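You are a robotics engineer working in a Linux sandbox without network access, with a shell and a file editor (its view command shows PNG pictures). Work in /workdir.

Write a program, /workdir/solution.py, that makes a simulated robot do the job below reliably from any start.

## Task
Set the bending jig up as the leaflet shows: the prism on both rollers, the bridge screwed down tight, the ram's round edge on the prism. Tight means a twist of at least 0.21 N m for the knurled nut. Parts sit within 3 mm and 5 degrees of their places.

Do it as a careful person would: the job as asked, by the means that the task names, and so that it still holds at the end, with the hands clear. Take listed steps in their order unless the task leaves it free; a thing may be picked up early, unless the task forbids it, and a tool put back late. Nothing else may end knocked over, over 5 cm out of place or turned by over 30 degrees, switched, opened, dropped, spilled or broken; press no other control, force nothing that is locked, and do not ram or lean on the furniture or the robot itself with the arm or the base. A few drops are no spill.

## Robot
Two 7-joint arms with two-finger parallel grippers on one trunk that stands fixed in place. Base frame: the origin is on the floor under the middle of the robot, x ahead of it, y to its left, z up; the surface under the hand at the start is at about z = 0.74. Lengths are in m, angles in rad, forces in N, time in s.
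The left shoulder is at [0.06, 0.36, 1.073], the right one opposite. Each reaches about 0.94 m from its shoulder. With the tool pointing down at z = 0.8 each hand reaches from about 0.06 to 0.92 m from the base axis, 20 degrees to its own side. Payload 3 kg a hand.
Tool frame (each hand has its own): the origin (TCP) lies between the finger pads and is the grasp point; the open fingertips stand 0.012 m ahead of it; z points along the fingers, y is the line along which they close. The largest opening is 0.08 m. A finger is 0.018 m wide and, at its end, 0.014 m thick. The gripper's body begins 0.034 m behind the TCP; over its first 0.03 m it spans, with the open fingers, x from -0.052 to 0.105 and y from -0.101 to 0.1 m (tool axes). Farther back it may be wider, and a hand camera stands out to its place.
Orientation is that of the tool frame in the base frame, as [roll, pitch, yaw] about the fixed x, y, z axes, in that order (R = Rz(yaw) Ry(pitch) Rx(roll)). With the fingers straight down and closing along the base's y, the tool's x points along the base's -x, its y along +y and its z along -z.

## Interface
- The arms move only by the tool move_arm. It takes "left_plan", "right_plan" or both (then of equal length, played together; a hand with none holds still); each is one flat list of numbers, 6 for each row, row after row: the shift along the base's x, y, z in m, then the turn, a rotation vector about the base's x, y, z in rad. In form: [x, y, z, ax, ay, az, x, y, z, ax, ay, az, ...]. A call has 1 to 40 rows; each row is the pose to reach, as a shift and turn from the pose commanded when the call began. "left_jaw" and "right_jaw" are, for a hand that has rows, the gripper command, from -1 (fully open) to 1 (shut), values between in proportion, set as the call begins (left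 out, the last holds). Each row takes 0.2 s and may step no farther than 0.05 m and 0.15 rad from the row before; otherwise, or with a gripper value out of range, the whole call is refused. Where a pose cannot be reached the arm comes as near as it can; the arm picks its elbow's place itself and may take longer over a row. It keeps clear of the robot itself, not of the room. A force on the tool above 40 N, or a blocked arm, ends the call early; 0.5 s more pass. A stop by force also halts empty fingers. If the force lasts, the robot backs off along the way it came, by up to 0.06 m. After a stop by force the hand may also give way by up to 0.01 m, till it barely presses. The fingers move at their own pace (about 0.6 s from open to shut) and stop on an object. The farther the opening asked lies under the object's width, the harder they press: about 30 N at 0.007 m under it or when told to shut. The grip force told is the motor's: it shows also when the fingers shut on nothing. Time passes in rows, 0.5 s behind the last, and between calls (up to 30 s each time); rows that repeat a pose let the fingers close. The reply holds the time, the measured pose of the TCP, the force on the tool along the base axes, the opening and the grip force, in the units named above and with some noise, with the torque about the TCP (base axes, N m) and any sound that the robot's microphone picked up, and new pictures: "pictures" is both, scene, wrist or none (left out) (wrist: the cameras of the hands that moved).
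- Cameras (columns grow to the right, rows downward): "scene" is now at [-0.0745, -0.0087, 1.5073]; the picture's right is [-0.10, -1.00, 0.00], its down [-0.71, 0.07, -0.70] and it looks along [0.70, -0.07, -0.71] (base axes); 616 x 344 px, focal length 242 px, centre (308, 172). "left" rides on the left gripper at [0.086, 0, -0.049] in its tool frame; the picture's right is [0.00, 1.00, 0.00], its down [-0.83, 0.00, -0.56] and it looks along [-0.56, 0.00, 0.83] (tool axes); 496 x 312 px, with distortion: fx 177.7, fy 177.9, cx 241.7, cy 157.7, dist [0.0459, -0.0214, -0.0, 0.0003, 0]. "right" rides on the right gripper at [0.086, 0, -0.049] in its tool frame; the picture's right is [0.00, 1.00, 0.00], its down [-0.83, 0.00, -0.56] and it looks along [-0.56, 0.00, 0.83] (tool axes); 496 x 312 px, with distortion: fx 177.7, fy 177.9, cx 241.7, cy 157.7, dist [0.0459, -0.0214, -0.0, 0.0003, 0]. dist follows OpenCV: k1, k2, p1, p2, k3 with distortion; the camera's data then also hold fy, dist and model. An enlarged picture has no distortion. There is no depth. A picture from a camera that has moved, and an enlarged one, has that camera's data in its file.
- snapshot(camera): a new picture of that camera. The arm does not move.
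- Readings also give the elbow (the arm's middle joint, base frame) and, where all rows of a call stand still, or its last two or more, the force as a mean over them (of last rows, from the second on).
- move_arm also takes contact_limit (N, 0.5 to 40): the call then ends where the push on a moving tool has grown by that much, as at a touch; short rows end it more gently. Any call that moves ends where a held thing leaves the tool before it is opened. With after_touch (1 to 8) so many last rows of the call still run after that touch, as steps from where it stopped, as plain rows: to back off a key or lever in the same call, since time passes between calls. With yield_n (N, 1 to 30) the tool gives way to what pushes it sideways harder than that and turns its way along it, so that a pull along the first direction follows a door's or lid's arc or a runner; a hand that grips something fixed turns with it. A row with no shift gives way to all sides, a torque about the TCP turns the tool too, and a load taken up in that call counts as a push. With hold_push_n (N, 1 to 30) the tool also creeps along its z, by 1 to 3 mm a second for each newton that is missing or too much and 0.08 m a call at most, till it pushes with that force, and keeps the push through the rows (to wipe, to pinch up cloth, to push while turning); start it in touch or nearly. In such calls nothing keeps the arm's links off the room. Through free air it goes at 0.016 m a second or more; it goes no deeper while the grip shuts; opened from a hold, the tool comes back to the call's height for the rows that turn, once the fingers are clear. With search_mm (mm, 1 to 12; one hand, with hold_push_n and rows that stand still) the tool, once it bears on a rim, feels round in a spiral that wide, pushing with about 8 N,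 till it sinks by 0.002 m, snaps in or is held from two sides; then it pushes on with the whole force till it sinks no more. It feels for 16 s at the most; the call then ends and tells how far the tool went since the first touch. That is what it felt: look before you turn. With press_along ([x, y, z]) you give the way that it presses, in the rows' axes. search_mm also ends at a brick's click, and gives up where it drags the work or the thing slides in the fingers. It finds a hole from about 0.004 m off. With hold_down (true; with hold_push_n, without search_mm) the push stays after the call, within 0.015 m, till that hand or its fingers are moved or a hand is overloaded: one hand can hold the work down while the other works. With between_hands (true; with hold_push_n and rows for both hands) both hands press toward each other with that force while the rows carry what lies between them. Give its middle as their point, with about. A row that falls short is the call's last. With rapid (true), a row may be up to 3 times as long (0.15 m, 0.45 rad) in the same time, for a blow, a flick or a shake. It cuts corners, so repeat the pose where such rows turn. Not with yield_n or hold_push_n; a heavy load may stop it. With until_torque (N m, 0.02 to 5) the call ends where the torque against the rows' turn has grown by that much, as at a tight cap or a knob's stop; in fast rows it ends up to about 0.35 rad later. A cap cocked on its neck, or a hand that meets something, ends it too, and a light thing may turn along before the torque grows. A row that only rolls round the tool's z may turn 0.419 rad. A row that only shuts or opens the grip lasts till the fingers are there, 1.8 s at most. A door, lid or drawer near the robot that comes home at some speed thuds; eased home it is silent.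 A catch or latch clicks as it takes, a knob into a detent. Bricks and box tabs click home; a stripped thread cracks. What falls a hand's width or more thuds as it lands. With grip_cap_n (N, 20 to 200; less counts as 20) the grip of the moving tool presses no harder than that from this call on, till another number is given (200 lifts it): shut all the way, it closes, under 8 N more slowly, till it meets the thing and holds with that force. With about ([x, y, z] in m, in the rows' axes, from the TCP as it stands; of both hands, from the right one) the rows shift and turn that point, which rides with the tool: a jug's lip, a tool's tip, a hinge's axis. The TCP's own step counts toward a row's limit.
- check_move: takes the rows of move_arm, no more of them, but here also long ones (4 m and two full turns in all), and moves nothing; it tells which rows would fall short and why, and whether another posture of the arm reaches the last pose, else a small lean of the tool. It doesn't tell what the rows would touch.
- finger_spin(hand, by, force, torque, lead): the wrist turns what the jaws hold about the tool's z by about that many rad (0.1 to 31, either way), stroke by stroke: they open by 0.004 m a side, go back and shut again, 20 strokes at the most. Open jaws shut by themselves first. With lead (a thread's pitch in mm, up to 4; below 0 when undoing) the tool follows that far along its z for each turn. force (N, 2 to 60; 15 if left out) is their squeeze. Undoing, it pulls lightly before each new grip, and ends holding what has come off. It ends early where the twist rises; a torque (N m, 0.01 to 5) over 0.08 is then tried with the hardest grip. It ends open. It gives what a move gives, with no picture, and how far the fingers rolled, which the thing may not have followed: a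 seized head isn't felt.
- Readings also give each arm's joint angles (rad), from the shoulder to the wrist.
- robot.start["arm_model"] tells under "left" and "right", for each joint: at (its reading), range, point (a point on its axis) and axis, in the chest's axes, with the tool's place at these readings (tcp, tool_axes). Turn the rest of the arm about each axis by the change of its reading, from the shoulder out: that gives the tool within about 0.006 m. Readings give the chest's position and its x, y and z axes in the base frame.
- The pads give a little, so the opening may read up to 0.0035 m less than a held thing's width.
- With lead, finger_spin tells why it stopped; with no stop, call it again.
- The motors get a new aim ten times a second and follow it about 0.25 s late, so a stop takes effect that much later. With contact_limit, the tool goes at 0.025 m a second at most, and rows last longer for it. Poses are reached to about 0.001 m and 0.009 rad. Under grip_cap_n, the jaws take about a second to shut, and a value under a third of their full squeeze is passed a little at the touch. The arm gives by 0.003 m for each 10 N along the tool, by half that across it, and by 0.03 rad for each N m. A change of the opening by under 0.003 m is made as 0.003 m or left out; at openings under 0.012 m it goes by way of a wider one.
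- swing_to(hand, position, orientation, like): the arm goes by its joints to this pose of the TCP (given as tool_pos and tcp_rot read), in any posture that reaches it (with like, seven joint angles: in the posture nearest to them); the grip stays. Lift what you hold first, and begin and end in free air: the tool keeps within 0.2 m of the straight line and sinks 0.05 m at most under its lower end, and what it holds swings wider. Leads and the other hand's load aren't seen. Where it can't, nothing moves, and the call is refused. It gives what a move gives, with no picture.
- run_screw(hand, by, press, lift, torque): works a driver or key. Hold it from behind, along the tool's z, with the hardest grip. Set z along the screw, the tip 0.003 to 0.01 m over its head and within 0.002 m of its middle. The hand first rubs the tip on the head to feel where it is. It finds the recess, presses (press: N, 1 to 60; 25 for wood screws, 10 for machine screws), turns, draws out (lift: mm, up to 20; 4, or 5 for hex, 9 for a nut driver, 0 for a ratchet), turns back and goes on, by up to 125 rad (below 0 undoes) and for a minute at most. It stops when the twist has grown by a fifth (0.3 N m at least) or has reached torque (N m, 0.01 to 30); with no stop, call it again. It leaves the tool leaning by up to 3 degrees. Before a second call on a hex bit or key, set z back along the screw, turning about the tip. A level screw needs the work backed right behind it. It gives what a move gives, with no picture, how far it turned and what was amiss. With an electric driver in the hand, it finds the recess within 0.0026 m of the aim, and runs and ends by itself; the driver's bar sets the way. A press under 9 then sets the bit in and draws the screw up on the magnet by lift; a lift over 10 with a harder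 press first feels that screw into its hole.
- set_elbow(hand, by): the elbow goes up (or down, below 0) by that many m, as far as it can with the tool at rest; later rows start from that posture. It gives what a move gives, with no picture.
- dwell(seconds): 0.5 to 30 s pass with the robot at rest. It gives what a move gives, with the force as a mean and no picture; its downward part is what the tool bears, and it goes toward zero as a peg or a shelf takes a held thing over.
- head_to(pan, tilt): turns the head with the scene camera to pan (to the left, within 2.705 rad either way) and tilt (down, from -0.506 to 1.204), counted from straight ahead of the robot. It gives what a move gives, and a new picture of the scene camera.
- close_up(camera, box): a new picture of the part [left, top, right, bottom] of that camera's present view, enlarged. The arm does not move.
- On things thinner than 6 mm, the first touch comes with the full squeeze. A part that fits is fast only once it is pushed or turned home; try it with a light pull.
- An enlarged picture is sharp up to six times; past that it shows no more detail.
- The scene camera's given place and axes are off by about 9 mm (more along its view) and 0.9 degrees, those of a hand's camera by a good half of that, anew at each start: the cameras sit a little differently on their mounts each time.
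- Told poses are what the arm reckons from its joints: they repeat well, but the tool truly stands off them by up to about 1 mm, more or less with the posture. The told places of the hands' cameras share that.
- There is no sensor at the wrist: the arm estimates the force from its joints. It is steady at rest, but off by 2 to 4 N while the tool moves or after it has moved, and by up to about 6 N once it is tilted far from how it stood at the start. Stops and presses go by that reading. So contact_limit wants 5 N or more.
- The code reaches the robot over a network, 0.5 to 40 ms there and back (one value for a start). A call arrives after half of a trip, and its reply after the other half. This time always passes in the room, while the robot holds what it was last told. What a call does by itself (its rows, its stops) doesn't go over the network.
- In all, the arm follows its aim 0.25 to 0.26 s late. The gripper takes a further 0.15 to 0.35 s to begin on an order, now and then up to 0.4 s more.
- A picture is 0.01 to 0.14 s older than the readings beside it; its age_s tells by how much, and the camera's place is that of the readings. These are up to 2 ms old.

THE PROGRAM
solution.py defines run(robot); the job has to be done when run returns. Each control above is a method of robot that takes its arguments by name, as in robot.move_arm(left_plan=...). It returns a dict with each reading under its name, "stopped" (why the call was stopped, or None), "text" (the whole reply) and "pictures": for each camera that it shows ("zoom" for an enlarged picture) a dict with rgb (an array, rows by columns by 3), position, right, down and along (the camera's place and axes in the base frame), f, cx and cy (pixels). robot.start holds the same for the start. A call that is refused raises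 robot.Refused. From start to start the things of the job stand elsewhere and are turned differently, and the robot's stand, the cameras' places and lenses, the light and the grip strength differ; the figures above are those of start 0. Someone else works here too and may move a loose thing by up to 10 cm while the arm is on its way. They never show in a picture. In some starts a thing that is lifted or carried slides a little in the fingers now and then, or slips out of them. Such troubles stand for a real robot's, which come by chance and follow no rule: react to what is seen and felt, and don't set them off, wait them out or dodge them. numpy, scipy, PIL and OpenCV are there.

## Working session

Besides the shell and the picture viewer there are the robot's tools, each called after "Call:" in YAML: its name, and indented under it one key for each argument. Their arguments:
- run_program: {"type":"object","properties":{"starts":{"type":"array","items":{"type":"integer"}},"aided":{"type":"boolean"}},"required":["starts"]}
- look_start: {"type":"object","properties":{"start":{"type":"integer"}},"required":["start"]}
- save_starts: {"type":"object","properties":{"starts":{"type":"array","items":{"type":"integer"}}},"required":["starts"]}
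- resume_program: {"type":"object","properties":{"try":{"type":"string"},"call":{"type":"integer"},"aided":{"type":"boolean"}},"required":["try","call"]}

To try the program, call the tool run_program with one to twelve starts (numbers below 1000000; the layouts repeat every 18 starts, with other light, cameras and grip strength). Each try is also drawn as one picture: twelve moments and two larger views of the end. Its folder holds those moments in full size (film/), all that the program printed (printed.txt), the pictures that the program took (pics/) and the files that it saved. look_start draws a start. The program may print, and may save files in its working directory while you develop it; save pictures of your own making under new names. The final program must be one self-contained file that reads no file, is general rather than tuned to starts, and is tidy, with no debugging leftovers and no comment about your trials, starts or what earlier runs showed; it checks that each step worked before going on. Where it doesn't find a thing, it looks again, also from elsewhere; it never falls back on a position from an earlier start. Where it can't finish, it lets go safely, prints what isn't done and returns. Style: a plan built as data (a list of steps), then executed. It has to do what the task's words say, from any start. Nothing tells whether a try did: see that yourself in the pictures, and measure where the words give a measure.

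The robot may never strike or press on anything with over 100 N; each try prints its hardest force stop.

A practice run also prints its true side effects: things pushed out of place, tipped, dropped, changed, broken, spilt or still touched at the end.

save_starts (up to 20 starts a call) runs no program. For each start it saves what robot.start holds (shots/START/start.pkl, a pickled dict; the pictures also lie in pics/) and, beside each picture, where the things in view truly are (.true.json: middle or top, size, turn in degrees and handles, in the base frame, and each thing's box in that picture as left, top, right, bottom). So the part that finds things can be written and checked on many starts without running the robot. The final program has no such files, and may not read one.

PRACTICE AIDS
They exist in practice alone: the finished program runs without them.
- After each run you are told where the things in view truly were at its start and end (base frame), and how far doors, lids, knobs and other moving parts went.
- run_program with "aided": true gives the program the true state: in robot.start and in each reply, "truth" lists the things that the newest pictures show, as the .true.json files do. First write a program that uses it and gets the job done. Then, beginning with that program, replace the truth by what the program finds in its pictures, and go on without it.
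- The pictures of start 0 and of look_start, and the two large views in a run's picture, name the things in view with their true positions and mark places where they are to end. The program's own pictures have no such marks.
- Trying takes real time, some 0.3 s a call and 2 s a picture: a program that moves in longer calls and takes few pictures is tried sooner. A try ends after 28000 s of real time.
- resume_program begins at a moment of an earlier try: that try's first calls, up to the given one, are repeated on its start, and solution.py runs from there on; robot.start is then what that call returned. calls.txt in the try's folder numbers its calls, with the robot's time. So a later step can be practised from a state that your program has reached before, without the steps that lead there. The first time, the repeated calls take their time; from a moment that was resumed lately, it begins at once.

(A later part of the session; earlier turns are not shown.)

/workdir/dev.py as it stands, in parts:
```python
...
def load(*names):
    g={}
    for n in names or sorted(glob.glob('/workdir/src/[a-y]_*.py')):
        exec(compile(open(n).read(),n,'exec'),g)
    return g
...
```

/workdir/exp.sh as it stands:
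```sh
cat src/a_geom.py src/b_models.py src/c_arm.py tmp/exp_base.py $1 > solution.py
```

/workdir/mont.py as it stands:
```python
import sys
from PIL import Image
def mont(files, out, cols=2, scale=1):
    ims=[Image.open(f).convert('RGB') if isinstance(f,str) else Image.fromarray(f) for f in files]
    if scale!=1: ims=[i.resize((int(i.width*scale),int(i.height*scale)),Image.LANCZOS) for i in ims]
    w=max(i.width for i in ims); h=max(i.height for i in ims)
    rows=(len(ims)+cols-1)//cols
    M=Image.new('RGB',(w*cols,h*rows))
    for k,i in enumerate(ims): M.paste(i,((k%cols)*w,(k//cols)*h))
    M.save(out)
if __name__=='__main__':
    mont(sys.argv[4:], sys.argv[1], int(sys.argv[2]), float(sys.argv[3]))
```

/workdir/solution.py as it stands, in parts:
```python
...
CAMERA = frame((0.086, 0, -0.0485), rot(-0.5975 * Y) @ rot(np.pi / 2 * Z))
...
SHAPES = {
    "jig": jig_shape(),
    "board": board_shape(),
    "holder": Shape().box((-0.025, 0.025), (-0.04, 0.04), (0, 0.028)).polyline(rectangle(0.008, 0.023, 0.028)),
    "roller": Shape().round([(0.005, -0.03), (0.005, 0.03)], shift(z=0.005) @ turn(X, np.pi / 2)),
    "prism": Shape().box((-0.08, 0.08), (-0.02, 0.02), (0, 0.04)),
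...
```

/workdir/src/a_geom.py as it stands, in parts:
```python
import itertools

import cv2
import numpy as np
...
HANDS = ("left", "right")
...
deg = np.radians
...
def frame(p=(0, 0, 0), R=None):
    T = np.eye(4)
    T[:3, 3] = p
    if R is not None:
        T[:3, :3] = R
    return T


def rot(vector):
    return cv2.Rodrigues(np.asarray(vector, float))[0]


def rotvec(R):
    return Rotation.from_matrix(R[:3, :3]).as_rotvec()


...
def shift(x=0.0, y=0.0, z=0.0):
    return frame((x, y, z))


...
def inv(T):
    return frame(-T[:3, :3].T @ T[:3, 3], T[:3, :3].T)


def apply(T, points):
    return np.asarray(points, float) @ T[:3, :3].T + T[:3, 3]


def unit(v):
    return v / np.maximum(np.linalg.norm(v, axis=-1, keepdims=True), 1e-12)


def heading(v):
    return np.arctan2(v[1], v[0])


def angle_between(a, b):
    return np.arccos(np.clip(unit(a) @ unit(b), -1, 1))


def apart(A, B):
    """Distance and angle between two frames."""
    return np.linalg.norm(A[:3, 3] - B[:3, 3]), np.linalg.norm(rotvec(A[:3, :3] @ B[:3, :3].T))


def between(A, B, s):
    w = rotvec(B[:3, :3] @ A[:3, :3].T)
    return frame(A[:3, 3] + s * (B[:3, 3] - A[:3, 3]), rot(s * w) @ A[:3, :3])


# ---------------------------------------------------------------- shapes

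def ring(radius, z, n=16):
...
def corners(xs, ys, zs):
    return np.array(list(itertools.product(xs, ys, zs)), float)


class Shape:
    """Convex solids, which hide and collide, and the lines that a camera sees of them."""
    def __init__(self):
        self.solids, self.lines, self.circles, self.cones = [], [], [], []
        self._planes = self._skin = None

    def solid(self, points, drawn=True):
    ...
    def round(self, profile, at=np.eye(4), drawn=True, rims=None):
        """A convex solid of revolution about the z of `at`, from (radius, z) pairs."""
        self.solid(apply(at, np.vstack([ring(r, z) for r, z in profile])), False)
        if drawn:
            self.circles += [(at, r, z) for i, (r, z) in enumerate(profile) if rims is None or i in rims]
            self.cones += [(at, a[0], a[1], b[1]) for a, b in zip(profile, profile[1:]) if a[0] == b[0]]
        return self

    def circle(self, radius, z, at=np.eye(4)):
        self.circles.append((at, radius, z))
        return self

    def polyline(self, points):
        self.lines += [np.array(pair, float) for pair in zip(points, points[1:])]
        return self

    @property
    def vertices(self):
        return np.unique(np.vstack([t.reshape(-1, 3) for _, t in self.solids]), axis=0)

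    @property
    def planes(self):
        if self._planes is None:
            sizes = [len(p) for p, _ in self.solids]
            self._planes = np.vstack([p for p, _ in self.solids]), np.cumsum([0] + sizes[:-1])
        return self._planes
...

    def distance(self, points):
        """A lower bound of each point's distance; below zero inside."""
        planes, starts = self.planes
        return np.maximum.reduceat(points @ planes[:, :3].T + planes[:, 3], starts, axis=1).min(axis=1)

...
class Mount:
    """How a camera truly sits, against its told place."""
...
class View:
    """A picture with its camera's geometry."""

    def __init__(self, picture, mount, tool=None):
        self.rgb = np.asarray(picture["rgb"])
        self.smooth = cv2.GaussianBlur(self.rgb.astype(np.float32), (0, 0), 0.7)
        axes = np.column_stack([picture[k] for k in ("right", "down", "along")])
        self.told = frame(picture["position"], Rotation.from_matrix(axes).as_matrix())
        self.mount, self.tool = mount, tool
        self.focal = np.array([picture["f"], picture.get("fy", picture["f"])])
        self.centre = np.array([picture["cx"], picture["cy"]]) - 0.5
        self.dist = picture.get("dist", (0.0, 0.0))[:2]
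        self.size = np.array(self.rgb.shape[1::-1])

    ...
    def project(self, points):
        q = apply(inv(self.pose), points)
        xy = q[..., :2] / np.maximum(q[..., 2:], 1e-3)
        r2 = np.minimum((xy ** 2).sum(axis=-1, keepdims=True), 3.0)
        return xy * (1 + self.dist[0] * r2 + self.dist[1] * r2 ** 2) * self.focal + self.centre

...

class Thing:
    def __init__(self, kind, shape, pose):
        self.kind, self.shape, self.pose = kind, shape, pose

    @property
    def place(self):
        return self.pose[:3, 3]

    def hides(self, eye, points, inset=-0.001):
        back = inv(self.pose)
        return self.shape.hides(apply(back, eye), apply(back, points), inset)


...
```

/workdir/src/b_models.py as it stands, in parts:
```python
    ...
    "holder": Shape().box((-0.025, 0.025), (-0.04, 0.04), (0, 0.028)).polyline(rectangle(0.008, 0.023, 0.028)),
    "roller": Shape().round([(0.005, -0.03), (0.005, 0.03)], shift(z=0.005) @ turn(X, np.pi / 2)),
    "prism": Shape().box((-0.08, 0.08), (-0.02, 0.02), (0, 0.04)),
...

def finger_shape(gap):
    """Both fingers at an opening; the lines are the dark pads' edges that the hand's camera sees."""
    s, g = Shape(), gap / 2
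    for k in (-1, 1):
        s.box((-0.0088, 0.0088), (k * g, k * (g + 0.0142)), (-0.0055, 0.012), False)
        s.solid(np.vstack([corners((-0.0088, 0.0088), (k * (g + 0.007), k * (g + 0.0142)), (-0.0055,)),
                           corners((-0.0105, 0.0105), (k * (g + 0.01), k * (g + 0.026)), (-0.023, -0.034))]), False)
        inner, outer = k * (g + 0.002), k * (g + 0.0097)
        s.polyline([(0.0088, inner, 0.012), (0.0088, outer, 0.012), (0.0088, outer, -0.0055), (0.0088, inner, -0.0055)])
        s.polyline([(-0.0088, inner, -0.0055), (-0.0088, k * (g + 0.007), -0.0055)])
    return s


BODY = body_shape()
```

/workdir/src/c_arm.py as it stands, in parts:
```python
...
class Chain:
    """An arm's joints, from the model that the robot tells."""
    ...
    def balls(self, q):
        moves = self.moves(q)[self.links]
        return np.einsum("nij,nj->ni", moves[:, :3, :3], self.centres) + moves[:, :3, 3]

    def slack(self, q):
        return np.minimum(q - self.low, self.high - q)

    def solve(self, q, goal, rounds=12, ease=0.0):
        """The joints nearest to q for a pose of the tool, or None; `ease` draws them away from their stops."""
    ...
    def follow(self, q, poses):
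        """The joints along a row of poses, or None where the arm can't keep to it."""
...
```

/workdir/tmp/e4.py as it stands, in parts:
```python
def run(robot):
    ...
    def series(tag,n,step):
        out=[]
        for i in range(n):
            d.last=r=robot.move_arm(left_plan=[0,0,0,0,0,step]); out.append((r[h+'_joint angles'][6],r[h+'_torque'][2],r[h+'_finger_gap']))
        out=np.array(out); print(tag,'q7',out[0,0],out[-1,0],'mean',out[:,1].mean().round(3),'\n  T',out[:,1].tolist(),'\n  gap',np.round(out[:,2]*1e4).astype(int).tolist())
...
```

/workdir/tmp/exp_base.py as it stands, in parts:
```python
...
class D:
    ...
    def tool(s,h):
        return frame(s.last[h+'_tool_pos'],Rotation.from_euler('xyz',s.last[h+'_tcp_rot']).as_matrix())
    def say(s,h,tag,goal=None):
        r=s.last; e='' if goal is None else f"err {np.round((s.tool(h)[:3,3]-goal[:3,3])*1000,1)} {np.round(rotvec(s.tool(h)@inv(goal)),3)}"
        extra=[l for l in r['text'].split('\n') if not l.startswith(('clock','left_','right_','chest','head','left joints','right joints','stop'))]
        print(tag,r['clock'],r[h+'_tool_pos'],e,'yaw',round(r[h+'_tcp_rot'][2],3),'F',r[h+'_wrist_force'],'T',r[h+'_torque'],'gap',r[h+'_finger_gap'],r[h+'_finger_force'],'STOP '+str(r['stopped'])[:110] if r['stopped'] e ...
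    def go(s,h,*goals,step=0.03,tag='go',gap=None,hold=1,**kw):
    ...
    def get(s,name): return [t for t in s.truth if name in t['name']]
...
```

```bash
cd /workdir; cut -c1-230 runs/012_start10/printed.txt
```

```text
go 271.2 [0.6097, -0.0099, 0.8801] err [-0.3  0.1  0.6] [ 0.004 -0.    -0.002] yaw 3.14 F [-0.1, 0.9, 0.3] T [-0.16, -0.01, -0.07] gap 0.0413 0.1  []
open q7 0.586 -0.106 mean -0.092 
  T [0.02, 0.07, -0.2, -0.22, -0.07, -0.14, -0.19, -0.22, -0.23, -0.31, -0.05, -0.07, 0.09, 0.02, -0.14, -0.21, 0.02, 0.05, 0.12, -0.17] 
  gap [413, 413, 413, 413, 413, 413, 413, 413, 413, 413, 413, 413, 413, 413, 413, 413, 413, 413, 413, 413]
open back q7 -0.07 0.623 mean -0.078 
  T [-0.05, -0.08, -0.09, -0.06, -0.09, -0.02, -0.2, -0.29, -0.04, -0.1, -0.18, -0.16, -0.06, -0.08, -0.14, -0.01, 0.03, 0.03, -0.02, 0.04] 
  gap [413, 413, 413, 413, 413, 413, 413, 413, 413, 413, 413, 413, 413, 413, 413, 413, 413, 413, 413, 413]
open q7 0.586 -0.108 mean -0.092 
  T [-0.02, -0.1, -0.08, -0.23, -0.07, 0.04, -0.14, 0.03, -0.1, -0.08, -0.18, -0.1, -0.01, 0.0, -0.09, -0.28, -0.11, -0.19, -0.05, -0.07] 
  gap [413, 413, 413, 413, 413, 413, 413, 413, 413, 413, 413, 413, 413, 413, 413, 413, 413, 413, 413, 413]
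go 316.3 [0.6099, -0.0094, 0.8794] err [-0.1  0.6 -0.1] [ 0.002 -0.002  0.001] yaw -3.141 F [0.8, 0.3, 1.1] T [-0.05, 0.17, -0.1] gap 0.0413 0.1  []
jaw 317.9 [0.6095, -0.0104, 0.879]  yaw -3.141 F [0.3, -1.0, 1.0] T [-0.16, 0.11, -0.07] gap 0.027 37.7  []
shut q7 0.6 -0.099 mean 0.106 
  T [0.18, 0.24, 0.08, 0.11, 0.02, -0.14, -0.04, -0.17, -0.03, 0.12, 0.17, 0.29, 0.39, 0.24, 0.05, 0.13, 0.29, 0.02, 0.04, 0.13] 
  gap [270, 271, 272, 272, 271, 270, 269, 267, 266, 265, 265, 265, 266, 267, 268, 270, 271, 271, 272, 271]
   truth nut [('ed nut', [0.61, -0.01, 0.87], -103.0, 0), ('ed nut', [0.712, 0.119, 0.747], -12.0, 0)]
shut q7 -0.136 -0.833 mean 0.118 
  T [0.21, 0.06, -0.09, -0.02, 0.0, 0.2, 0.17, 0.28, 0.4, 0.26, 0.22, 0.39, 0.1, 0.11, 0.05, -0.1, 0.04, -0.12, -0.01, 0.2] 
  gap [271, 269, 267, 266, 266, 265, 266, 267, 268, 270, 271, 272, 272, 271, 270, 269, 267, 266, 265, 265]
   truth nut [('ed nut', [0.61, -0.01, 0.87], -105.0, 0), ('ed nut', [0.712, 0.119, 0.747], -12.0, 0)]
jaw 348.5 [0.6093, -0.0103, 0.8791]  yaw 1.553 F [-0.5, 3.1, 0.3] T [-0.31, 0.1, -0.03] gap 0.0395 0.1  []
go 351.6 [0.611, -0.0092, 0.8792] err [ 1.   0.8 -0.3] [-0.001  0.005 -0.013] yaw 3.129 F [0.6, -0.7, -0.2] T [0.12, 0.26, -0.17] gap 0.0395 0.0  []
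jaw 353.2 [0.6107, -0.0101, 0.8794]  yaw 3.129 F [-0.1, -3.2, 0.3] T [0.05, 0.24, -0.06] gap 0.0265 37.9  []
long 357.7 [0.6099, -0.0088, 0.8792]  yaw 1.135 F [-3.8, 1.8, 4.1] T [0.18, 0.18, -0.12] gap 0.0267 38.1  []
   truth nut [('ed nut', [0.61, -0.01, 0.87], -105.0, 0), ('ed nut', [0.712, 0.119, 0.747], -12.0, 0)]
jaw 359.0 [0.6109, -0.0097, 0.8792]  yaw 1.133 F [0.1, -1.4, 1.3] T [0.26, 0.21, -0.11] gap 0.0397 0.0  []
go 362.8 [0.6096, -0.0099, 0.8797] err [-0.4  0.1  0.2] [-0.002 -0.     0.001] yaw -3.141 F [0.6, 2.9, 0.9] T [-0.43, -0.04, -0.08] gap 0.0397 0.1  []
jaw 364.3 [0.6096, -0.0098, 0.8798]  yaw 3.14 F [0.1, 3.8, 1.4] T [-0.56, -0.07, 0.04] gap 0.0265 38.2  []
fast 365.8 [0.6092, -0.0101, 0.88]  yaw 1.133 F [-2.2, 0.7, 1.1] T [-0.06, 0.19, -0.15] gap 0.0269 38.1  []
   truth nut [('ed nut', [0.61, -0.01, 0.87], -106.0, 0), ('ed nut', [0.712, 0.119, 0.747], -12.0, 0)]
jaw 367.1 [0.6098, -0.0097, 0.8793]  yaw 1.142 F [0.4, 1.8, 0.3] T [-0.14, 0.18, -0.19] gap 0.0398 0.1  []
go 370.9 [0.6102, -0.0101, 0.8802] err [ 0.2 -0.1  0.7] [-0.002 -0.005 -0.001] yaw 3.141 F [0.6, 1.1, 1.7] T [-0.16, 0.24, -0.16] gap 0.0398 0.1  []
jaw 372.4 [0.6101, -0.0099, 0.8801]  yaw 3.141 F [1.4, 1.3, 1.7] T [-0.26, 0.2, -0.23] gap 0.0265 37.6  []
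undo q7 0.637 0.686 mean -0.57 
  T [-0.53, -0.58, -0.52, -0.65] 
  gap [265, 265, 266, 266]
   truth nut [('ed nut', [0.61, -0.01, 0.87], -105.0, 0), ('ed nut', [0.712, 0.119, 0.747], -12.0, 0)]
undo q7 0.707 0.764 mean -0.415 
  T [-0.48, -0.48, -0.36, -0.34] 
  gap [266, 266, 266, 266]
   truth nut [('ed nut', [0.61, -0.01, 0.87], -100.0, 0), ('ed nut', [0.712, 0.119, 0.747], -12.0, 0)]
undo q7 0.785 0.843 mean -0.4 
  T [-0.39, -0.47, -0.42, -0.32] 
  gap [266, 266, 266, 266]
   truth nut [('ed nut', [0.61, -0.01, 0.87], -95.0, 0), ('ed nut', [0.712, 0.119, 0.747], -12.0, 0)]
undo q7 0.864 0.922 mean -0.26 
  T [-0.25, -0.28, -0.28, -0.23] 
  gap [266, 266, 266, 266]
   truth nut [('ed nut', [0.61, -0.01, 0.87], -90.0, 0), ('ed nut', [0.712, 0.119, 0.747], -12.0, 0)]
```

```bash
cd /workdir; python - <<'E'
s=open('src/a_geom.py').read()
s=s.replace("import itertools\n","import itertools\nfrom functools import cached_property, lru_cache\n")
s=s.replace("""        self._planes = self._skin = None
""","")
old=s[s.index("    @property\n    def vertices"):s.index("    def distance(self, points)")]
new='''    @cached_property
    def vertices(self):
        return np.unique(np.vstack([t.reshape(-1, 3) for _, t in self.solids]), axis=0)

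    @cached_property
    def bounds(self):
        return np.array([self.vertices.min(axis=0), self.vertices.max(axis=0)])

    @cached_property
    def hull(self):
        return corners(*self.bounds.T)

    @cached_property
    def planes(self):
        sizes = [len(p) for p, _ in self.solids]
        return np.vstack([p for p, _ in self.solids]), np.cumsum([0] + sizes[:-1])

    @cached_property
    def skin(self):
        """Points all over the surface."""
        points, step = [], max(0.003, np.ptp(self.bounds, axis=0).max() / 50)
        for a, b, c in np.vstack([t for _, t in self.solids]):
            a, b, c = max(((a, b, c), (b, c, a), (c, a, b)), key=lambda t: -np.linalg.norm(t[1] - t[2]))
            nu, nv = (int(np.linalg.norm(d) / step * 1.5) + 2 for d in (b - a, c - b))
            u, v = np.mgrid[0:1:nu * 1j, 0:1:nv * 1j].reshape(2, -1, 1)
            points.append(a + u * (b - a) + u * v * (c - b))
        points = np.vstack(points)
        return np.vstack([self.vertices, points[np.unique(np.round(points / step), axis=0, return_index=True)[1]]])

'''
s=s.replace(old,new)
s=s.replace('''# ---------------------------------------------------------------- shapes
''','''DOWN = frame(R=np.diag([-1.0, 1.0, -1.0]))


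def tool_pose(p, yaw=0.0, lean=(0, 0, 0)):
    """The tool with its fingers down, leant by a rotation vector and then turned about the vertical."""
    return frame(p, rot(yaw * Z) @ rot(lean)) @ DOWN


def yaw_and_lean(T):
    R = (T @ DOWN)[:3, :3]
    lean = unit(np.cross(Z, R[:, 2])) * angle_between(Z, R[:, 2])
    yaw = heading((rot(-lean) @ R)[:, 0])
    return yaw, rot(-yaw * Z) @ lean


def line(A, B, step=0.04):
    distance, angle = apart(A, B)
    n = int(max(distance / step, angle / 0.13)) + 1
    return [between(A, B, (i + 1) / n) for i in range(n)]


def raised(T, z):
    return shift(z=z - T[2, 3]) @ T


# ---------------------------------------------------------------- shapes
''')
open('src/a_geom.py','w').write(s)
s=open('src/b_models.py').read()
s=s.replace('''    "roller": Shape()''','''    "leaflet": Shape().solid(np.vstack([corners((-0.21, 0.21), (-0.0965, 0.0965), (0,)),
                                        corners((-0.21, 0.21), (0,), (0.265,))])),
    "roller": Shape()''')
s=s.replace("def finger_shape(gap):","@lru_cache(64)\ndef finger_shape(gap):")
open('src/b_models.py','w').write(s)
E
cat >> src/c_arm.py <<'E'

    def span(self, pose):
        """How far from the shoulder the wrist has to be, at the least."""
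        way = pose[:3, 3] - self.shoulder
        along = way @ pose[:3, 2]
        return np.hypot(along - 0.207, np.sqrt(max(way @ way - along ** 2, 0)) - 0.088)


# ---------------------------------------------------------------- keeping clear

class Room:
    """The table's height and the things that are known on it."""

    def __init__(self):
        self.level, self.things = 0.74, []

    def all(self, kind):
        return [t for t in self.things if t.kind == kind]

    def height(self, tool, parts):
        """How far over the table the lowest of the parts is that ride with the tool."""
        return min(apply(tool @ p.pose, p.shape.vertices)[:, 2].min() for p in parts) - self.level

    def clearance(self, tool, parts, skip=(), most=0.02):
        """How near the parts that ride with the tool come to the things."""
        for part in parts:
            back, (low, high) = inv(tool @ part.pose), part.shape.bounds
            for thing in self.things:
                T = back @ thing.pose
                hull = apply(T, thing.shape.hull)
                if thing in skip or (hull.min(axis=0) > high + most).any() or (hull.max(axis=0) < low - most).any():
                    continue
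                points = apply(T, thing.shape.skin)
                points = points[((points > low - most) & (points < high + most)).all(axis=1)]
                most = part.shape.distance(points).min(initial=most) if len(points) else most
                if most < 0:
                    return most
        return most

    def admits(self, chain, q):
        """Whether the arm's links keep off the table, the things and the sides."""
        centres, radii = chain.balls(q), chain.radii + 0.01
        if (centres[:, 2] - radii < self.level).any() or (np.abs(centres[:, 1]) + radii > 0.7).any():
            return False
        return all((t.shape.distance(apply(inv(t.pose), centres)) > radii).all() for t in self.things)


def glide(A, B, extra_turns):
    """Poses from A to B that turn about the vertical the short way round, and by some full turns more."""
    (yaw, lean), (yaw_b, lean_b) = yaw_and_lean(A), yaw_and_lean(B)
    by = (yaw_b - yaw + np.pi) % (2 * np.pi) - np.pi + 2 * np.pi * extra_turns
    n = int(max(apart(A, B)[0] / 0.04, np.hypot(by, 1.2 * np.linalg.norm(lean_b - lean)) / 0.125)) + 1
    return [tool_pose(A[:3, 3] + s * (B[:3, 3] - A[:3, 3]), yaw + s * by, lean + s * (lean_b - lean))
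            for s in np.arange(1, n + 1) / n]


def route(room, chain, q, start, goal, parts, skip=()):
    """A way up, across and down that keeps clear, with the joints at its end; None if there is none."""
    def clear(poses, margin):
        return all(room.height(T, parts) > min(margin, 0.0005) and room.clearance(T, parts, skip, margin) >= margin
                   for T in poses)

    def joints(q, poses):
        path = chain.follow(q, poses)
        fine = path and all(chain.slack(p).min() > 0.03 and p[3] > 0.62 and room.admits(chain, p) for p in path)
        return path[-1] if fine else None

    lowest = max(start[2, 3], goal[2, 3])
    for z in [lowest] + [z for z in room.level + np.array([0.1, 0.15, 0.2, 0.25, 0.31]) if z > lowest + 0.01]:
        A, B = raised(start, z), raised(goal, z)
        up, descent = (line(start, A) if z > start[2, 3] else []), (line(B, goal) if z > goal[2, 3] else [])
        if not clear([A, B], 0.012):
            continue
        top = joints(q, up) if up else q
        if top is None or not clear(descent, 0.002):
            return None
        for inward in (0, 0.12):
            for turns in sorted((0, -1, 1), key=lambda k: len(glide(A, B, k)))[:2]:
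                across = glide(A, B, turns)
                bulge = inward * np.sin(np.linspace(0, np.pi, len(across) + 1)[1:])
                across = [shift(-b) @ T for b, T in zip(bulge, across)]
                across = [T for P, Q in zip([A] + across, across) for T in line(P, Q, 0.048)]
                end = joints(top, across + descent)
                if end is not None and clear(across, 0.012):
                    return up + across + descent, end
    return None


# ---------------------------------------------------------------- driving an arm

class Trouble(Exception):
    """A step didn't come out as meant."""


class Arm:
    def __init__(self, robot, hand, room):
        self.robot, self.hand, self.room = robot, hand, room
        self.chain, self.mount = Chain(robot.start, hand), Mount()
        self.side = 1 if hand == "left" else -1
        self.rest = tool_pose((0.42, 0.5 * self.side, room.level + 0.28))
        self.bias, self.load = np.zeros(3), None
        self.note(robot.start)
        self.aim = self.reading

    def note(self, reply):
        told = {key[len(self.hand) + 1:]: value for key, value in reply.items() if key.startswith(self.hand)}
        self.reading = frame(told["tool_pos"], Rotation.from_euler("xyz", told["tcp_rot"]).as_matrix())
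        self.q, self.gap, self.stop = np.array(told["joint angles"]), told["finger_gap"], reply["stopped"]
        self.force, self.torque = np.array(told["wrist_force"]), np.array(told["torque"])

    @property
    def pose(self):
        return frame(self.bias) @ self.reading

    def parts(self, gap=None, load=None):
        """What rides with the tool, in its frame."""
        fingers = finger_shape(round(self.gap if gap is None else gap, 4))
        return [Thing("hand", BODY, np.eye(4)), Thing("fingers", fingers, np.eye(4))] + [load] * (load is not None)

    def move(self, poses, gap=None, **options):
        """Plays the poses as rows; tells whether the last one was reached."""
        poses = [frame(-self.bias) @ T for T in poses]
        if gap is not None:
            options[self.hand + "_jaw"] = float(np.clip(1 - gap / 0.04, -1, 1))
        if apart(self.aim, poses[0])[0] > 0.045 or apart(self.aim, poses[0])[1] > 0.14:
            poses = line(self.aim, poses[0])[:-1] + poses
        for i in range(0, len(poses), 40):
            start, some = self.aim, poses[i:i + 40]
            rows = [np.r_[T[:3, 3] - start[:3, 3], rotvec(T[:3, :3] @ start[:3, :3].T)] for T in some]
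            self.note(self.robot.move_arm(**{self.hand + "_plan": np.ravel(rows).tolist()}, **options))
            self.aim = some[-1]
            if self.stop or "short" in self.robot_text or apart(self.aim, self.reading)[0] > 0.006:
                self.aim = self.reading
                return False
        return True
E
```

```text
(no output)
```

```bash
cd /workdir; grep -h -i "short" runs/*/printed.txt | cut -c1-400 | head -5; sed -n 1,12p runs/005_start0/printed.txt | cut -c1-300
```

```text
right hand would fall short: row 2 (row 2: the arm is stretched; short by 0.098 m and 0.0 rad; no clear posture reaches the last pose from here)
right err [ 0.0002  0.0006 -0.0005] [ 0.0016 -0.     -0.0016] None [-0.063, -0.48, -0.148, 2.475, -0.073, 1.143, -0.162] [-2.3, 2.2, 0.1]  
left err [-0.0005 -0.0006  0.    ] [-0.0006 -0.      0.0016] None [0.304, 0.042, 0.188, 2.073, -0.01, 1.028, 0.497] [0.1, -0.2, 0.9]  
left err [0.0001 0.0009 0.0003] [ 0.0016 -0.0018  0.0018] None [0.414, 0.73, 0.15, 1.288, -0.175, 1.047, 0.602] [0.5, -1.1, -0.2]  
jig0 [126, 53, 355, 198] 386.1 250.6 224.3 [ 0.6328 -0.0103  1.0056] [ 0.6443  0.0014 -0.7647]
left err [0.0005 0.0004 0.    ] [-0.0023  0.0027 -0.002 ] None [0.302, 0.873, 0.3, 1.038, -0.232, 1.248, -0.305] [0.2, -1.4, -0.3]  
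jig [126, 54, 356, 198] 388.9 249.5 223.7 [0.6903 0.0702 1.0154] [ 0.3661 -0.4421 -0.8188]
left err [-0.0002 -0.0006 -0.    ] [-0.0027 -0.0052 -0.0007] None [0.168, 0.923, 0.459, 1.012, -0.279, 1.237, -1.208] [0.6, -0.6, 0.3]  
jig [126, 53, 356, 198] 386.1 249.5 224.3 [0.7791 0.1115 1.0053] [-0.1084 -0.6351 -0.7648]
left err [-0.0002  0.     -0.0003] [0.0011 0.0015 0.0056] None [0.204, 0.127, 0.337, 1.995, -0.134, 0.761, 0.274] [0.5, -0.2, 0.2]  
jig [169, 81, 312, 171] 620.2 252.2 265.1 [0.5159 0.0766 1.0949] [ 0.7208 -0.2586 -0.6432]
left err [ 0.0003  0.0002 -0.0001] [ 0.0011  0.0075 -0.0026] None [0.049, 0.08, 0.267, 2.314, -0.028, 0.757, -0.469] [-0.7, -1.9, 0.4]  
left err [0.0002 0.0007 0.    ] [-0.0015 -0.0063 -0.0016] None [-0.236, 0.269, 0.576, 2.491, 1.733, 0.452, -2.573] [1.2, -0.9, -0.3]  
```

```bash
cd /workdir; python - <<'E'
s=open('src/c_arm.py').read()
s=s[:s.index("            self.aim = some[-1]\n")]+'''            self.aim = some[-1]
            if self.stop and "on the row's line" in self.stop:
                way = unit(self.aim[:3, 3] - start[:3, 3])
                self.aim = frame(way * (way @ (self.reading - self.aim)[:3, 3])) @ self.aim
            distance, angle = apart(self.aim, self.reading)
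            if distance > 0.0025 or angle > 0.025 or (self.stop and "measured one" in self.stop):
                self.aim = self.reading
            if self.stop or distance > 0.006 or angle > 0.06:
                return False
        return True

    def jaws(self, gap):
        """Opens or shuts the fingers, and waits for them."""
        self.move([frame(self.bias) @ self.aim], gap)

    def travel(self, goal, gap=None, skip=()):
        """Goes up, across and down to the goal, with what the hand holds."""
        for fresh in (False, True):
            parts = self.parts(max(self.gap, gap or 0), self.load)
            way = route(self.room, self.chain, self.q, self.pose, goal, parts, skip)
            if way:
                if not self.move(way[0] + [goal], gap):
                    raise Trouble(f"the {self.hand} arm stopped on its way ({self.stop})")
                return
            if not fresh:
                self.relax()
        raise Trouble(f"the {self.hand} arm has no clear way")

    def relax(self):
        """Brings the joints away from their stops, with the tool in free air."""
        pose = raised(self.pose, max(self.pose[2, 3], self.room.level + 0.22))
        self.move(line(self.pose, pose), contact_limit=15)
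        q = self.chain.solve(self.q, pose, rounds=60, ease=0.5)
        if q is not None:
            angles = Rotation.from_matrix(pose[:3, :3]).as_euler("xyz")
            try:
                self.note(self.robot.swing_to(hand=self.hand, position=pose[:3, 3].tolist(),
                                              orientation=angles.tolist(), like=q.tolist()))
                self.aim = self.reading
            except self.robot.Refused:
                pass

    def park(self):
        if apart(self.pose, self.rest)[0] > 0.02:
            self.travel(self.rest)

    def look(self, points=None):
        """A picture of the hand's camera: all of it, or enlarged round the points."""
        view = self.robot.snapshot(camera=self.hand) if points is None else None
        return view
'''
open('src/c_arm.py','w').write(s)
E
python - <<'E'
import pickle,numpy as np,sys
sys.path.insert(0,'/workdir')
from dev import *
G=load(); g=type('g',(),G); np.set_printoptions(precision=2,suppress=True,linewidth=200)
for f in ('runs/009_start9','runs/009_start0','runs/008_start1'):
    for l in pickle.load(open('/workdir/'+f+'/log.pkl','rb')):
        if l['cam']=='scene': continue
        v=g.View(l['pic'],g.Mount()); T=v.told@g.inv(g.CAMERA); R=l['tool'][l['cam']]
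        print(l['cam'],l['tag'],(T-R)[:3,3]*1000,g.rotvec(T@g.inv(R))*1000,l['pic']['age_s'],l['pic']['f'],l['pic']['cx'],l['pic']['cy'],l['pic'].get('dist'))
E
```

```text
right bridge at [ 0.38 -0.48  0.07] [ 0.11 -0.51 -1.4 ] 0.013 177.7 241.7 157.7 [ 0.05 -0.02 -0.    0.    0.  ]
right bridge above [-0.05 -0.48 -0.  ] [ 0.36  0.88 -2.17] 0.043 177.7 241.7 157.7 [ 0.05 -0.02 -0.    0.    0.  ]
right bridge set [ 0.17 -0.42 -0.26] [-0.77  0.69 -2.5 ] 0.039 177.7 241.7 157.7 [ 0.05 -0.02 -0.    0.    0.  ]
right ram at [ 0.43 -0.09 -0.35] [ 0.15 -1.   -2.65] 0.032 177.7 241.7 157.7 [ 0.05 -0.02 -0.    0.    0.  ]
right ram gripped [ 0.43 -0.57  0.07] [ 0.51 -0.96 -2.66] 0.029 177.7 241.7 157.7 [ 0.05 -0.02 -0.    0.    0.  ]
right ram lifted [ 0.31 -0.16 -0.14] [-0.68 -1.84 -2.7 ] 0.036 177.7 241.7 157.7 [ 0.05 -0.02 -0.    0.    0.  ]
right ram high [ 0.49 -0.42  0.01] [-1.62 -1.68 -2.51] 0.042 177.7 241.7 157.7 [ 0.05 -0.02 -0.    0.    0.  ]
right ram turned [ 0.16 -0.57 -0.3 ] [-0.07 -0.32 -1.9 ] 0.032 177.7 241.7 157.7 [ 0.05 -0.02 -0.    0.    0.  ]
right ram above [ 0.6  -0.94 -0.49] [ 0.22 -0.49  0.23] 0.024 177.7 241.7 157.7 [ 0.05 -0.02 -0.    0.    0.  ]
right ram in [ 0.48 -0.88 -0.34] [-0.55  0.22 -1.24] 0.036 177.7 241.7 157.7 [ 0.05 -0.02 -0.    0.    0.  ]
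right ram let go [ 0.48 -0.87 -0.28] [ 0.45  0.15 -2.5 ] 0.037 177.7 241.7 157.7 [ 0.05 -0.02 -0.    0.    0.  ]
right bridge at [ 0.32  0.56 -0.32] [-1.14  0.48  0.25] 0.042 177.7 241.7 157.7 [ 0.05 -0.02 -0.    0.    0.  ]
right bridge above [ 0.12  0.39 -0.14] [-0.03  0.67 -1.03] 0.04 177.7 241.7 157.7 [ 0.05 -0.02 -0.    0.    0.  ]
right bridge set [ 0.14  0.46 -0.03] [ 1.07 -0.85  0.03] 0.051 177.7 241.7 157.7 [ 0.05 -0.02 -0.    0.    0.  ]
left nut at [-0.24 -1.   -0.61] [ 0.33  0.2  -0.43] 0.024 177.7 241.7 157.7 [ 0.05 -0.02 -0.    0.    0.  ]
left nut above [-0.31 -1.25 -0.36] [ 0.38 -0.56 -0.38] 0.027 177.7 241.7 157.7 [ 0.05 -0.02 -0.    0.    0.  ]
left nut on [-0.44 -1.03 -0.4 ] [ 0.65  1.09 -0.4 ] 0.022 177.7 241.7 157.7 [ 0.05 -0.02 -0.    0.    0.  ]
left nut spun [-0.43 -0.75 -0.21] [-0.05 -0.99  0.19] 0.049 177.7 241.7 157.7 [ 0.05 -0.02 -0.    0.    0.  ]
left nut spun [-0.21 -0.91 -0.79] [ 0.08 -0.53 -1.44] 0.043 177.7 241.7 157.7 [ 0.05 -0.02 -0.    0.    0.  ]
left nut spun [-0.55 -1.01 -0.63] [-0.3  -0.87 -0.03] 0.044 177.7 241.7 157.7 [ 0.05 -0.02 -0.    0.    0.  ]
left nut spun [-0.63 -1.02 -0.64] [ 0.07 -0.05 -0.33] 0.025 177.7 241.7 157.7 [ 0.05 -0.02 -0.    0.    0.  ]
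right prism at [0.48 0.35 0.01] [-1.91 -0.96 -0.4 ] 0.045 177.7 241.7 157.7 [ 0.05 -0.02 -0.    0.    0.  ]
right prism gripped [ 0.41  0.24 -0.04] [-1.15  0.27 -0.32] 0.03 177.7 241.7 157.7 [ 0.05 -0.02 -0.    0.    0.  ]
right prism lifted [ 0.54  0.37 -0.19] [-1.55 -0.52 -0.4 ] 0.049 177.7 241.7 157.7 [ 0.05 -0.02 -0.    0.    0.  ]
right prism high [ 0.62  0.1  -0.11] [0.16 0.28 1.26] 0.025 177.7 241.7 157.7 [ 0.05 -0.02 -0.    0.    0.  ]
right prism over [ 0.47  0.1  -0.22] [-1.93  0.12  1.39] 0.05 177.7 241.7 157.7 [ 0.05 -0.02 -0.    0.    0.  ]
right prism above [ 0.56  0.31 -0.09] [-1.87  0.58  1.19] 0.046 177.7 241.7 157.7 [ 0.05 -0.02 -0.    0.    0.  ]
right prism down [ 0.68  0.15 -0.16] [-2.05 -0.68  0.61] 0.036 177.7 241.7 157.7 [ 0.05 -0.02 -0.    0.    0.  ]
right prism set [ 0.55  0.27 -0.44] [-1.75 -0.85 -0.08] 0.039 177.7 241.7 157.7 [ 0.05 -0.02 -0.    0.    0.  ]
```

```bash
cd /workdir; python - <<'E'
s=open('src/c_arm.py').read()
s=s[:s.index("    def look(self, points=None):")]+'''    def look(self, points=None):
        """A picture of the hand's camera, which also tells the tool's place more truly than the readings do."""
        view = self.camera.take(points, self.pose @ CAMERA)
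        tool = view.told @ inv(CAMERA)
        view.hand = [Thing(p.kind, p.shape, tool) for p in self.parts()[1:]]
        self.bias += (0.5 if self.bias.any() else 1) * (tool[:3, 3] - self.pose[:3, 3])
        view.tool = tool
        return view
'''
s=s.replace("self.chain, self.mount = Chain(robot.start, hand), Mount()","self.chain, self.camera = Chain(robot.start, hand), Camera(robot, hand)")
open('src/c_arm.py','w').write(s)
s=open('src/a_geom.py').read()
s=s.replace("def __init__(self, picture, mount, tool=None):","def __init__(self, picture, mount):").replace("self.mount, self.tool = mount, tool","self.mount, self.tool, self.hand = mount, None, []")
s=s.replace('''class Thing:
''','''class Camera:
    def __init__(self, robot, name):
        self.robot, self.name, self.mount = robot, name, Mount()
        self.whole = View(robot.start["pictures"][name], self.mount)

    def take(self, points=None, told=None):
        """A new picture: all that the camera sees, or enlarged round the points."""
        if points is None:
            return View(self.robot.snapshot(camera=self.name)["pictures"][self.name], self.mount)
        if told is not None:
            self.whole.told = told
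        full = self.whole.size
        pixels = np.clip(self.whole.project(points), 0, full)
        size = full * np.clip(((np.ptp(pixels, axis=0) + 8) / full).max(), 1 / 5, 1)
        corner = np.clip((pixels.min(axis=0) + pixels.max(axis=0) - size) / 2, 0, full - size)
        box = [int(round(v)) for v in (*corner, *(corner + size))]
        return View(self.robot.close_up(camera=self.name, box=box)["pictures"]["zoom"], self.mount)


class Thing:
''')
open('src/a_geom.py','w').write(s)
E
cat > tmp/logwrap.py <<'E'


import pickle, time, traceback
class Spy:
    """Development wrapper: logs pictures, readings and truth."""
    def __init__(s,robot):
        s._r=robot; s.start=robot.start; s.Refused=robot.Refused; s.log=[]; s.truth=robot.start.get('truth'); s.n=0; s.tag=''; s.clock=0
        pickle.dump(robot.start,open('start.pkl','wb'))
    def __getattr__(s,name):
        def call(**kw):
            r=getattr(s._r,name)(**kw); s.n+=1; s.clock=r['clock']
            pics=r.get('pictures') or {}
            if pics:
                s.truth=r.get('truth')
                e=dict(n=s.n,cam=kw.get('camera'),tag=s.tag,pic=list(pics.values())[0],truth=s.truth,reply={k:v for k,v in r.items() if k not in('pictures','text','truth')})
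                pickle.dump(e,open('pics.pkl','ab'))
            if r['stopped']: print('   [%d t=%.0f] STOP'%(s.n,s.clock),r['stopped'][:150])
            if r.get('heard'): print('   [%d t=%.0f] HEARD'%(s.n,s.clock),r['heard'])
            return r
        return call
KINDS={'support roller':'roller','concrete prism':'prism','blue bridge':'bridge','loading ram':'ram','knurled nut':'nut','parts board':'board','wooden holder':'holder','bending jig base':'jig','leaflet':'leaflet'}
def true_thing(t):
    k=KINDS[t['name']]; yaw=deg(t['yaw']); c=np.array(t['centre'])
    R=rot(Z*yaw)
    if k=='ram': R=R@rot(Y*deg(t['tilt']))
    if k=='roller': R=rot(Z*(yaw+np.pi/2))@rot(Z*np.pi/2)
    if k=='roller': R=rot(Z*yaw)
    mid=SHAPES[k].bounds.mean(axis=0)
    if k=='board': mid=np.array([0,0,0.01])
    return Thing(k,SHAPES[k],frame(c-R@mid,R))
E
cat > tmp/e5.py <<'E'
def viewpoint(point,yaw,z,pitch=0.0):
    T=tool_pose((0,0,0),yaw,-pitch*Y); C=T@CAMERA
    p=point-C[:3,2]*((point[2]-z-C[2,3])/C[2,2])-C[:3,3]
    return frame(p)@T
def run(robot):
    robot=Spy(robot); room=Room(); arms={h:Arm(robot,h,room) for h in HANDS}; scene=Camera(robot,'scene')
    for a in arms.values(): a.park()
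    robot.tag='scene'; scene.take(); seen=robot.truth
    robot.tag='survey'; scene.take(corners((0.36,1.0),(-0.5,0.5),(0.74,)))
    room.things=[true_thing(t) for t in seen]; print([t.kind for t in room.things])
    jig=room.all('jig')[0]
    for a in arms.values():
        a.move([a.pose],0.08)
        for yaw in (0,-50,50):
            for back,pitch in ((0,0),(0.03,10),(0.06,20)):
                T=viewpoint(jig.place+[0,0,0.03],deg(yaw)-a.side*deg(20),0.95,deg(pitch))
                if a.chain.span(T)<0.71: break
            t0=time.time()
            try: a.travel(T)
            except Trouble as e: print('cal',a.hand,yaw,e); continue
            robot.tag='cal'; a.look(); print('cal',a.hand,yaw,pitch,np.round((a.pose-T)[:3,3]*1000,1),np.round(a.q,2),robot.clock)
        for t in room.things:
            if t.kind in ('roller','nut','prism','bridge','ram') and (t.place[1]>0)==(a.side>0):
                c=apply(t.pose,t.shape.bounds.mean(axis=0)); yaw=deg((c[0]*7919+c[1]*104729)%100-50)
                for z,pitch in ((0.86,0),(0.9,10),(0.93,20),(0.96,20)):
                    T=viewpoint(c,yaw,z,deg(pitch))
                    if a.chain.span(T)<0.71 and room.clearance(T,a.parts())>0.015: break
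                try: a.travel(T)
                except Trouble as e: print(t.kind,a.hand,e); continue
                robot.tag=t.kind; a.look(); print(t.kind,a.hand,pitch,np.round((a.pose-T)[:3,3]*1000,1),np.round(a.q,2),robot.clock)
        a.park()
E
cat > exp.sh <<'E'
cat src/[a-y]_*.py tmp/logwrap.py $1 > solution.py
E
sh exp.sh tmp/e5.py; python -c "exec(open('solution.py').read())"
```

```text
(no output)
```

Call:
run_program:
  starts: [20,23,30,35]
  aided: true

```text
start 20: the program crashed; ended at 5 s after 3 calls; force stops 0; side effects: none; picture: runs/013_start20/film.png
truly, at the start (base frame, m): support roller middle [0.586, 0.299, 0.761], turned -105.0 degrees; support roller middle [0.57, 0.239, 0.761], turned -105.0 degrees; concrete prism middle [0.431, -0.095, 0.76], turned 49.0 degrees; blue bridge middle [0.567, -0.286, 0.749], turned -65.0 degrees; loading ram middle [0.722, -0.158, 0.75], turned -151.0 degrees; knurled nut middle [0.652, 0.328, 0.752], turned 175.0 degrees; knurled nut middle [0.639, -0.097, 0.747], turned 94.0 degrees; parts board middle [0.612, 0.26, 0.75], turned -105.0 degrees; wooden holder middle [0.693, -0.25, 0.754], turned -90.0 degrees; bending jig base middle [0.658, 0.04, 0.81], turned -90.0 degrees; leaflet middle [0.853, 0.144, 0.873], turned -91.0 degrees
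truly, at the end (base frame, m): support roller middle [0.586, 0.299, 0.761], turned -105.0 degrees; support roller middle [0.57, 0.239, 0.761], turned -105.0 degrees; concrete prism middle [0.431, -0.095, 0.76], turned 49.0 degrees; blue bridge middle [0.567, -0.286, 0.749], turned -65.0 degrees; loading ram middle [0.722, -0.158, 0.75], turned -151.0 degrees; knurled nut middle [0.652, 0.328, 0.752], turned 175.0 degrees; knurled nut middle [0.639, -0.097, 0.747], turned 94.0 degrees; parts board middle [0.612, 0.26, 0.75], turned -105.0 degrees
Traceback (most recent call last):
  File "solution.py", line 809, in run
    robot.tag='scene'; scene.take(); seen=robot.truth
                       ~~~~~~~~~~^^
  File "solution.py", line 276, in take
    return View(self.robot.snapshot(camera=self.name)["pictures"][self.name], self.mount)
                ~~~~~~~~~~~~~~~~~~~^^^^^^^^^^^^^^^^^^
  File "solution.py", line 782, in call
    r=getattr(s._r,name)(**kw); s.n+=1; s.clock=r['clock']
                                                ~^^^^^^^^^
KeyError: 'clock'

start 23: the program crashed; ended at 6 s after 3 calls; force stops 0; side effects: none; picture: runs/013_start23/film.png
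truly, at the start (base frame, m): support roller middle [0.774, 0.224, 0.761], turned -94.0 degrees; support roller middle [0.769, 0.163, 0.761], turned -94.0 degrees; concrete prism middle [0.623, -0.276, 0.76], turned -85.0 degrees; blue bridge middle [0.878, -0.119, 0.749], turned 8.0 degrees; loading ram middle [0.59, -0.121, 0.75], turned -36.0 degrees; knurled nut middle [0.654, 0.012, 0.747], turned 81.0 degrees; knurled nut middle [0.606, 0.184, 0.747], turned 161.0 degrees; parts board middle [0.807, 0.191, 0.75], turned -94.0 degrees; wooden holder middle [0.793, -0.3, 0.754], turned -90.0 degrees; bending jig base middle [0.758, -0.01, 0.81], turned -90.0 degrees
truly, at the end (base frame, m): support roller middle [0.774, 0.224, 0.761], turned -94.0 degrees; support roller middle [0.769, 0.163, 0.761], turned -94.0 degrees; concrete prism middle [0.623, -0.276, 0.76], turned -85.0 degrees; blue bridge middle [0.878, -0.119, 0.749], turned 8.0 degrees; loading ram middle [0.59, -0.121, 0.75], turned -36.0 degrees; knurled nut middle [0.654, 0.012, 0.747], turned 81.0 degrees; knurled nut middle [0.606, 0.184, 0.747], turned 161.0 degrees
Traceback (most recent call last):
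  File "solution.py", line 809, in run
    robot.tag='scene'; scene.take(); seen=robot.truth
                       ~~~~~~~~~~^^
  File "solution.py", line 276, in take
    return View(self.robot.snapshot(camera=self.name)["pictures"][self.name], self.mount)
                ~~~~~~~~~~~~~~~~~~~^^^^^^^^^^^^^^^^^^
  File "solution.py", line 782, in call
    r=getattr(s._r,name)(**kw); s.n+=1; s.clock=r['clock']
                                                ~^^^^^^^^^
KeyError: 'clock'

start 30: the program crashed; ended at 5 s after 3 calls; force stops 0; side effects: none; picture: runs/013_start30/film.png
truly, at the start (base frame, m): support roller middle [0.581, 0.282, 0.761], turned -100.0 degrees; support roller middle [0.57, 0.221, 0.761], turned -100.0 degrees; concrete prism middle [0.532, -0.251, 0.76], turned 116.0 degrees; blue bridge middle [0.694, -0.14, 0.749], turned -122.0 degrees; loading ram middle [0.93, -0.233, 0.75], turned 86.0 degrees; knurled nut middle [0.671, 0.407, 0.747], turned 116.0 degrees; knurled nut middle [0.666, 0.316, 0.749], turned 47.0 degrees; parts board middle [0.61, 0.246, 0.75], turned -100.0 degrees; wooden holder middle [0.743, -0.25, 0.754], turned -90.0 degrees; bending jig base middle [0.708, 0.04, 0.81], turned -90.0 degrees
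truly, at the end (base frame, m): support roller middle [0.581, 0.282, 0.761], turned -100.0 degrees; support roller middle [0.57, 0.221, 0.761], turned -100.0 degrees; concrete prism middle [0.532, -0.251, 0.76], turned 116.0 degrees; blue bridge middle [0.694, -0.14, 0.749], turned -122.0 degrees; loading ram middle [0.93, -0.233, 0.75], turned 86.0 degrees; knurled nut middle [0.671, 0.407, 0.747], turned 116.0 degrees; knurled nut middle [0.666, 0.316, 0.749], turned 47.0 degrees; parts board middle [0.61, 0.246, 0.75], turned -100.0 degrees
Traceback (most recent call last):
  File "solution.py", line 809, in run
    robot.tag='scene'; scene.take(); seen=robot.truth
                       ~~~~~~~~~~^^
  File "solution.py", line 276, in take
    return View(self.robot.snapshot(camera=self.name)["pictures"][self.name], self.mount)
                ~~~~~~~~~~~~~~~~~~~^^^^^^^^^^^^^^^^^^
  File "solution.py", line 782, in call
    r=getattr(s._r,name)(**kw); s.n+=1; s.clock=r['clock']
                                                ~^^^^^^^^^
KeyError: 'clock'

start 35: the program crashed; ended at 5 s after 3 calls; force stops 0; side effects: none; picture: runs/013_start35/film.png
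truly, at the start (base frame, m): support roller middle [0.577, 0.252, 0.761], turned -91.0 degrees; support roller middle [0.576, 0.191, 0.761], turned -91.0 degrees; concrete prism middle [0.436, 0.056, 0.76], turned 107.0 degrees; blue bridge middle [0.407, -0.238, 0.749], turned 50.0 degrees; loading ram middle [0.509, -0.366, 0.75], turned -119.0 degrees; knurled nut middle [0.695, 0.28, 0.751], turned -84.0 degrees; knurled nut middle [0.433, 0.202, 0.747], turned 128.0 degrees; wooden holder middle [0.643, -0.3, 0.754], turned -90.0 degrees; parts board middle [0.612, 0.221, 0.75], turned -91.0 degrees; bending jig base middle [0.608, -0.01, 0.81], turned -90.0 degrees
truly, at the end (base frame, m): support roller middle [0.577, 0.252, 0.761], turned -91.0 degrees; support roller middle [0.576, 0.191, 0.761], turned -91.0 degrees; concrete prism middle [0.436, 0.056, 0.76], turned 107.0 degrees; blue bridge middle [0.407, -0.238, 0.749], turned 50.0 degrees; loading ram middle [0.509, -0.366, 0.75], turned -119.0 degrees; knurled nut middle [0.695, 0.28, 0.751], turned -84.0 degrees; knurled nut middle [0.433, 0.202, 0.747], turned 128.0 degrees; wooden holder middle [0.643, -0.3, 0.754], turned -90.0 degrees; parts board middle [0.612, 0.221, 0.75], turned -91.0 degrees
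Traceback (most recent call last):
  File "solution.py", line 809, in run
    robot.tag='scene'; scene.take(); seen=robot.truth
                       ~~~~~~~~~~^^
  File "solution.py", line 276, in take
    return View(self.robot.snapshot(camera=self.name)["pictures"][self.name], self.mount)
                ~~~~~~~~~~~~~~~~~~~^^^^^^^^^^^^^^^^^^
  File "solution.py", line 782, in call
    r=getattr(s._r,name)(**kw); s.n+=1; s.clock=r['clock']
                                                ~^^^^^^^^^
KeyError: 'clock'
```

```bash
cd /workdir; python - <<'E'
s=open('tmp/logwrap.py').read()
s=s.replace("s.clock=r['clock']","s.clock=r.get('clock',s.clock)").replace("if r['stopped']:","if r.get('stopped'):")
open('tmp/logwrap.py','w').write(s)
s=open('tmp/e5.py').read()
s=s.replace("    jig=room.all('jig')[0]\n","""    jig=room.all('jig')[0]
    if not room.all('leaflet'): room.things.append(Thing('leaflet',SHAPES['leaflet'],shift(0.22)@jig.pose))
""")
open('tmp/e5.py','w').write(s)
E
sh exp.sh tmp/e5.py
```

```text
(no output)
```

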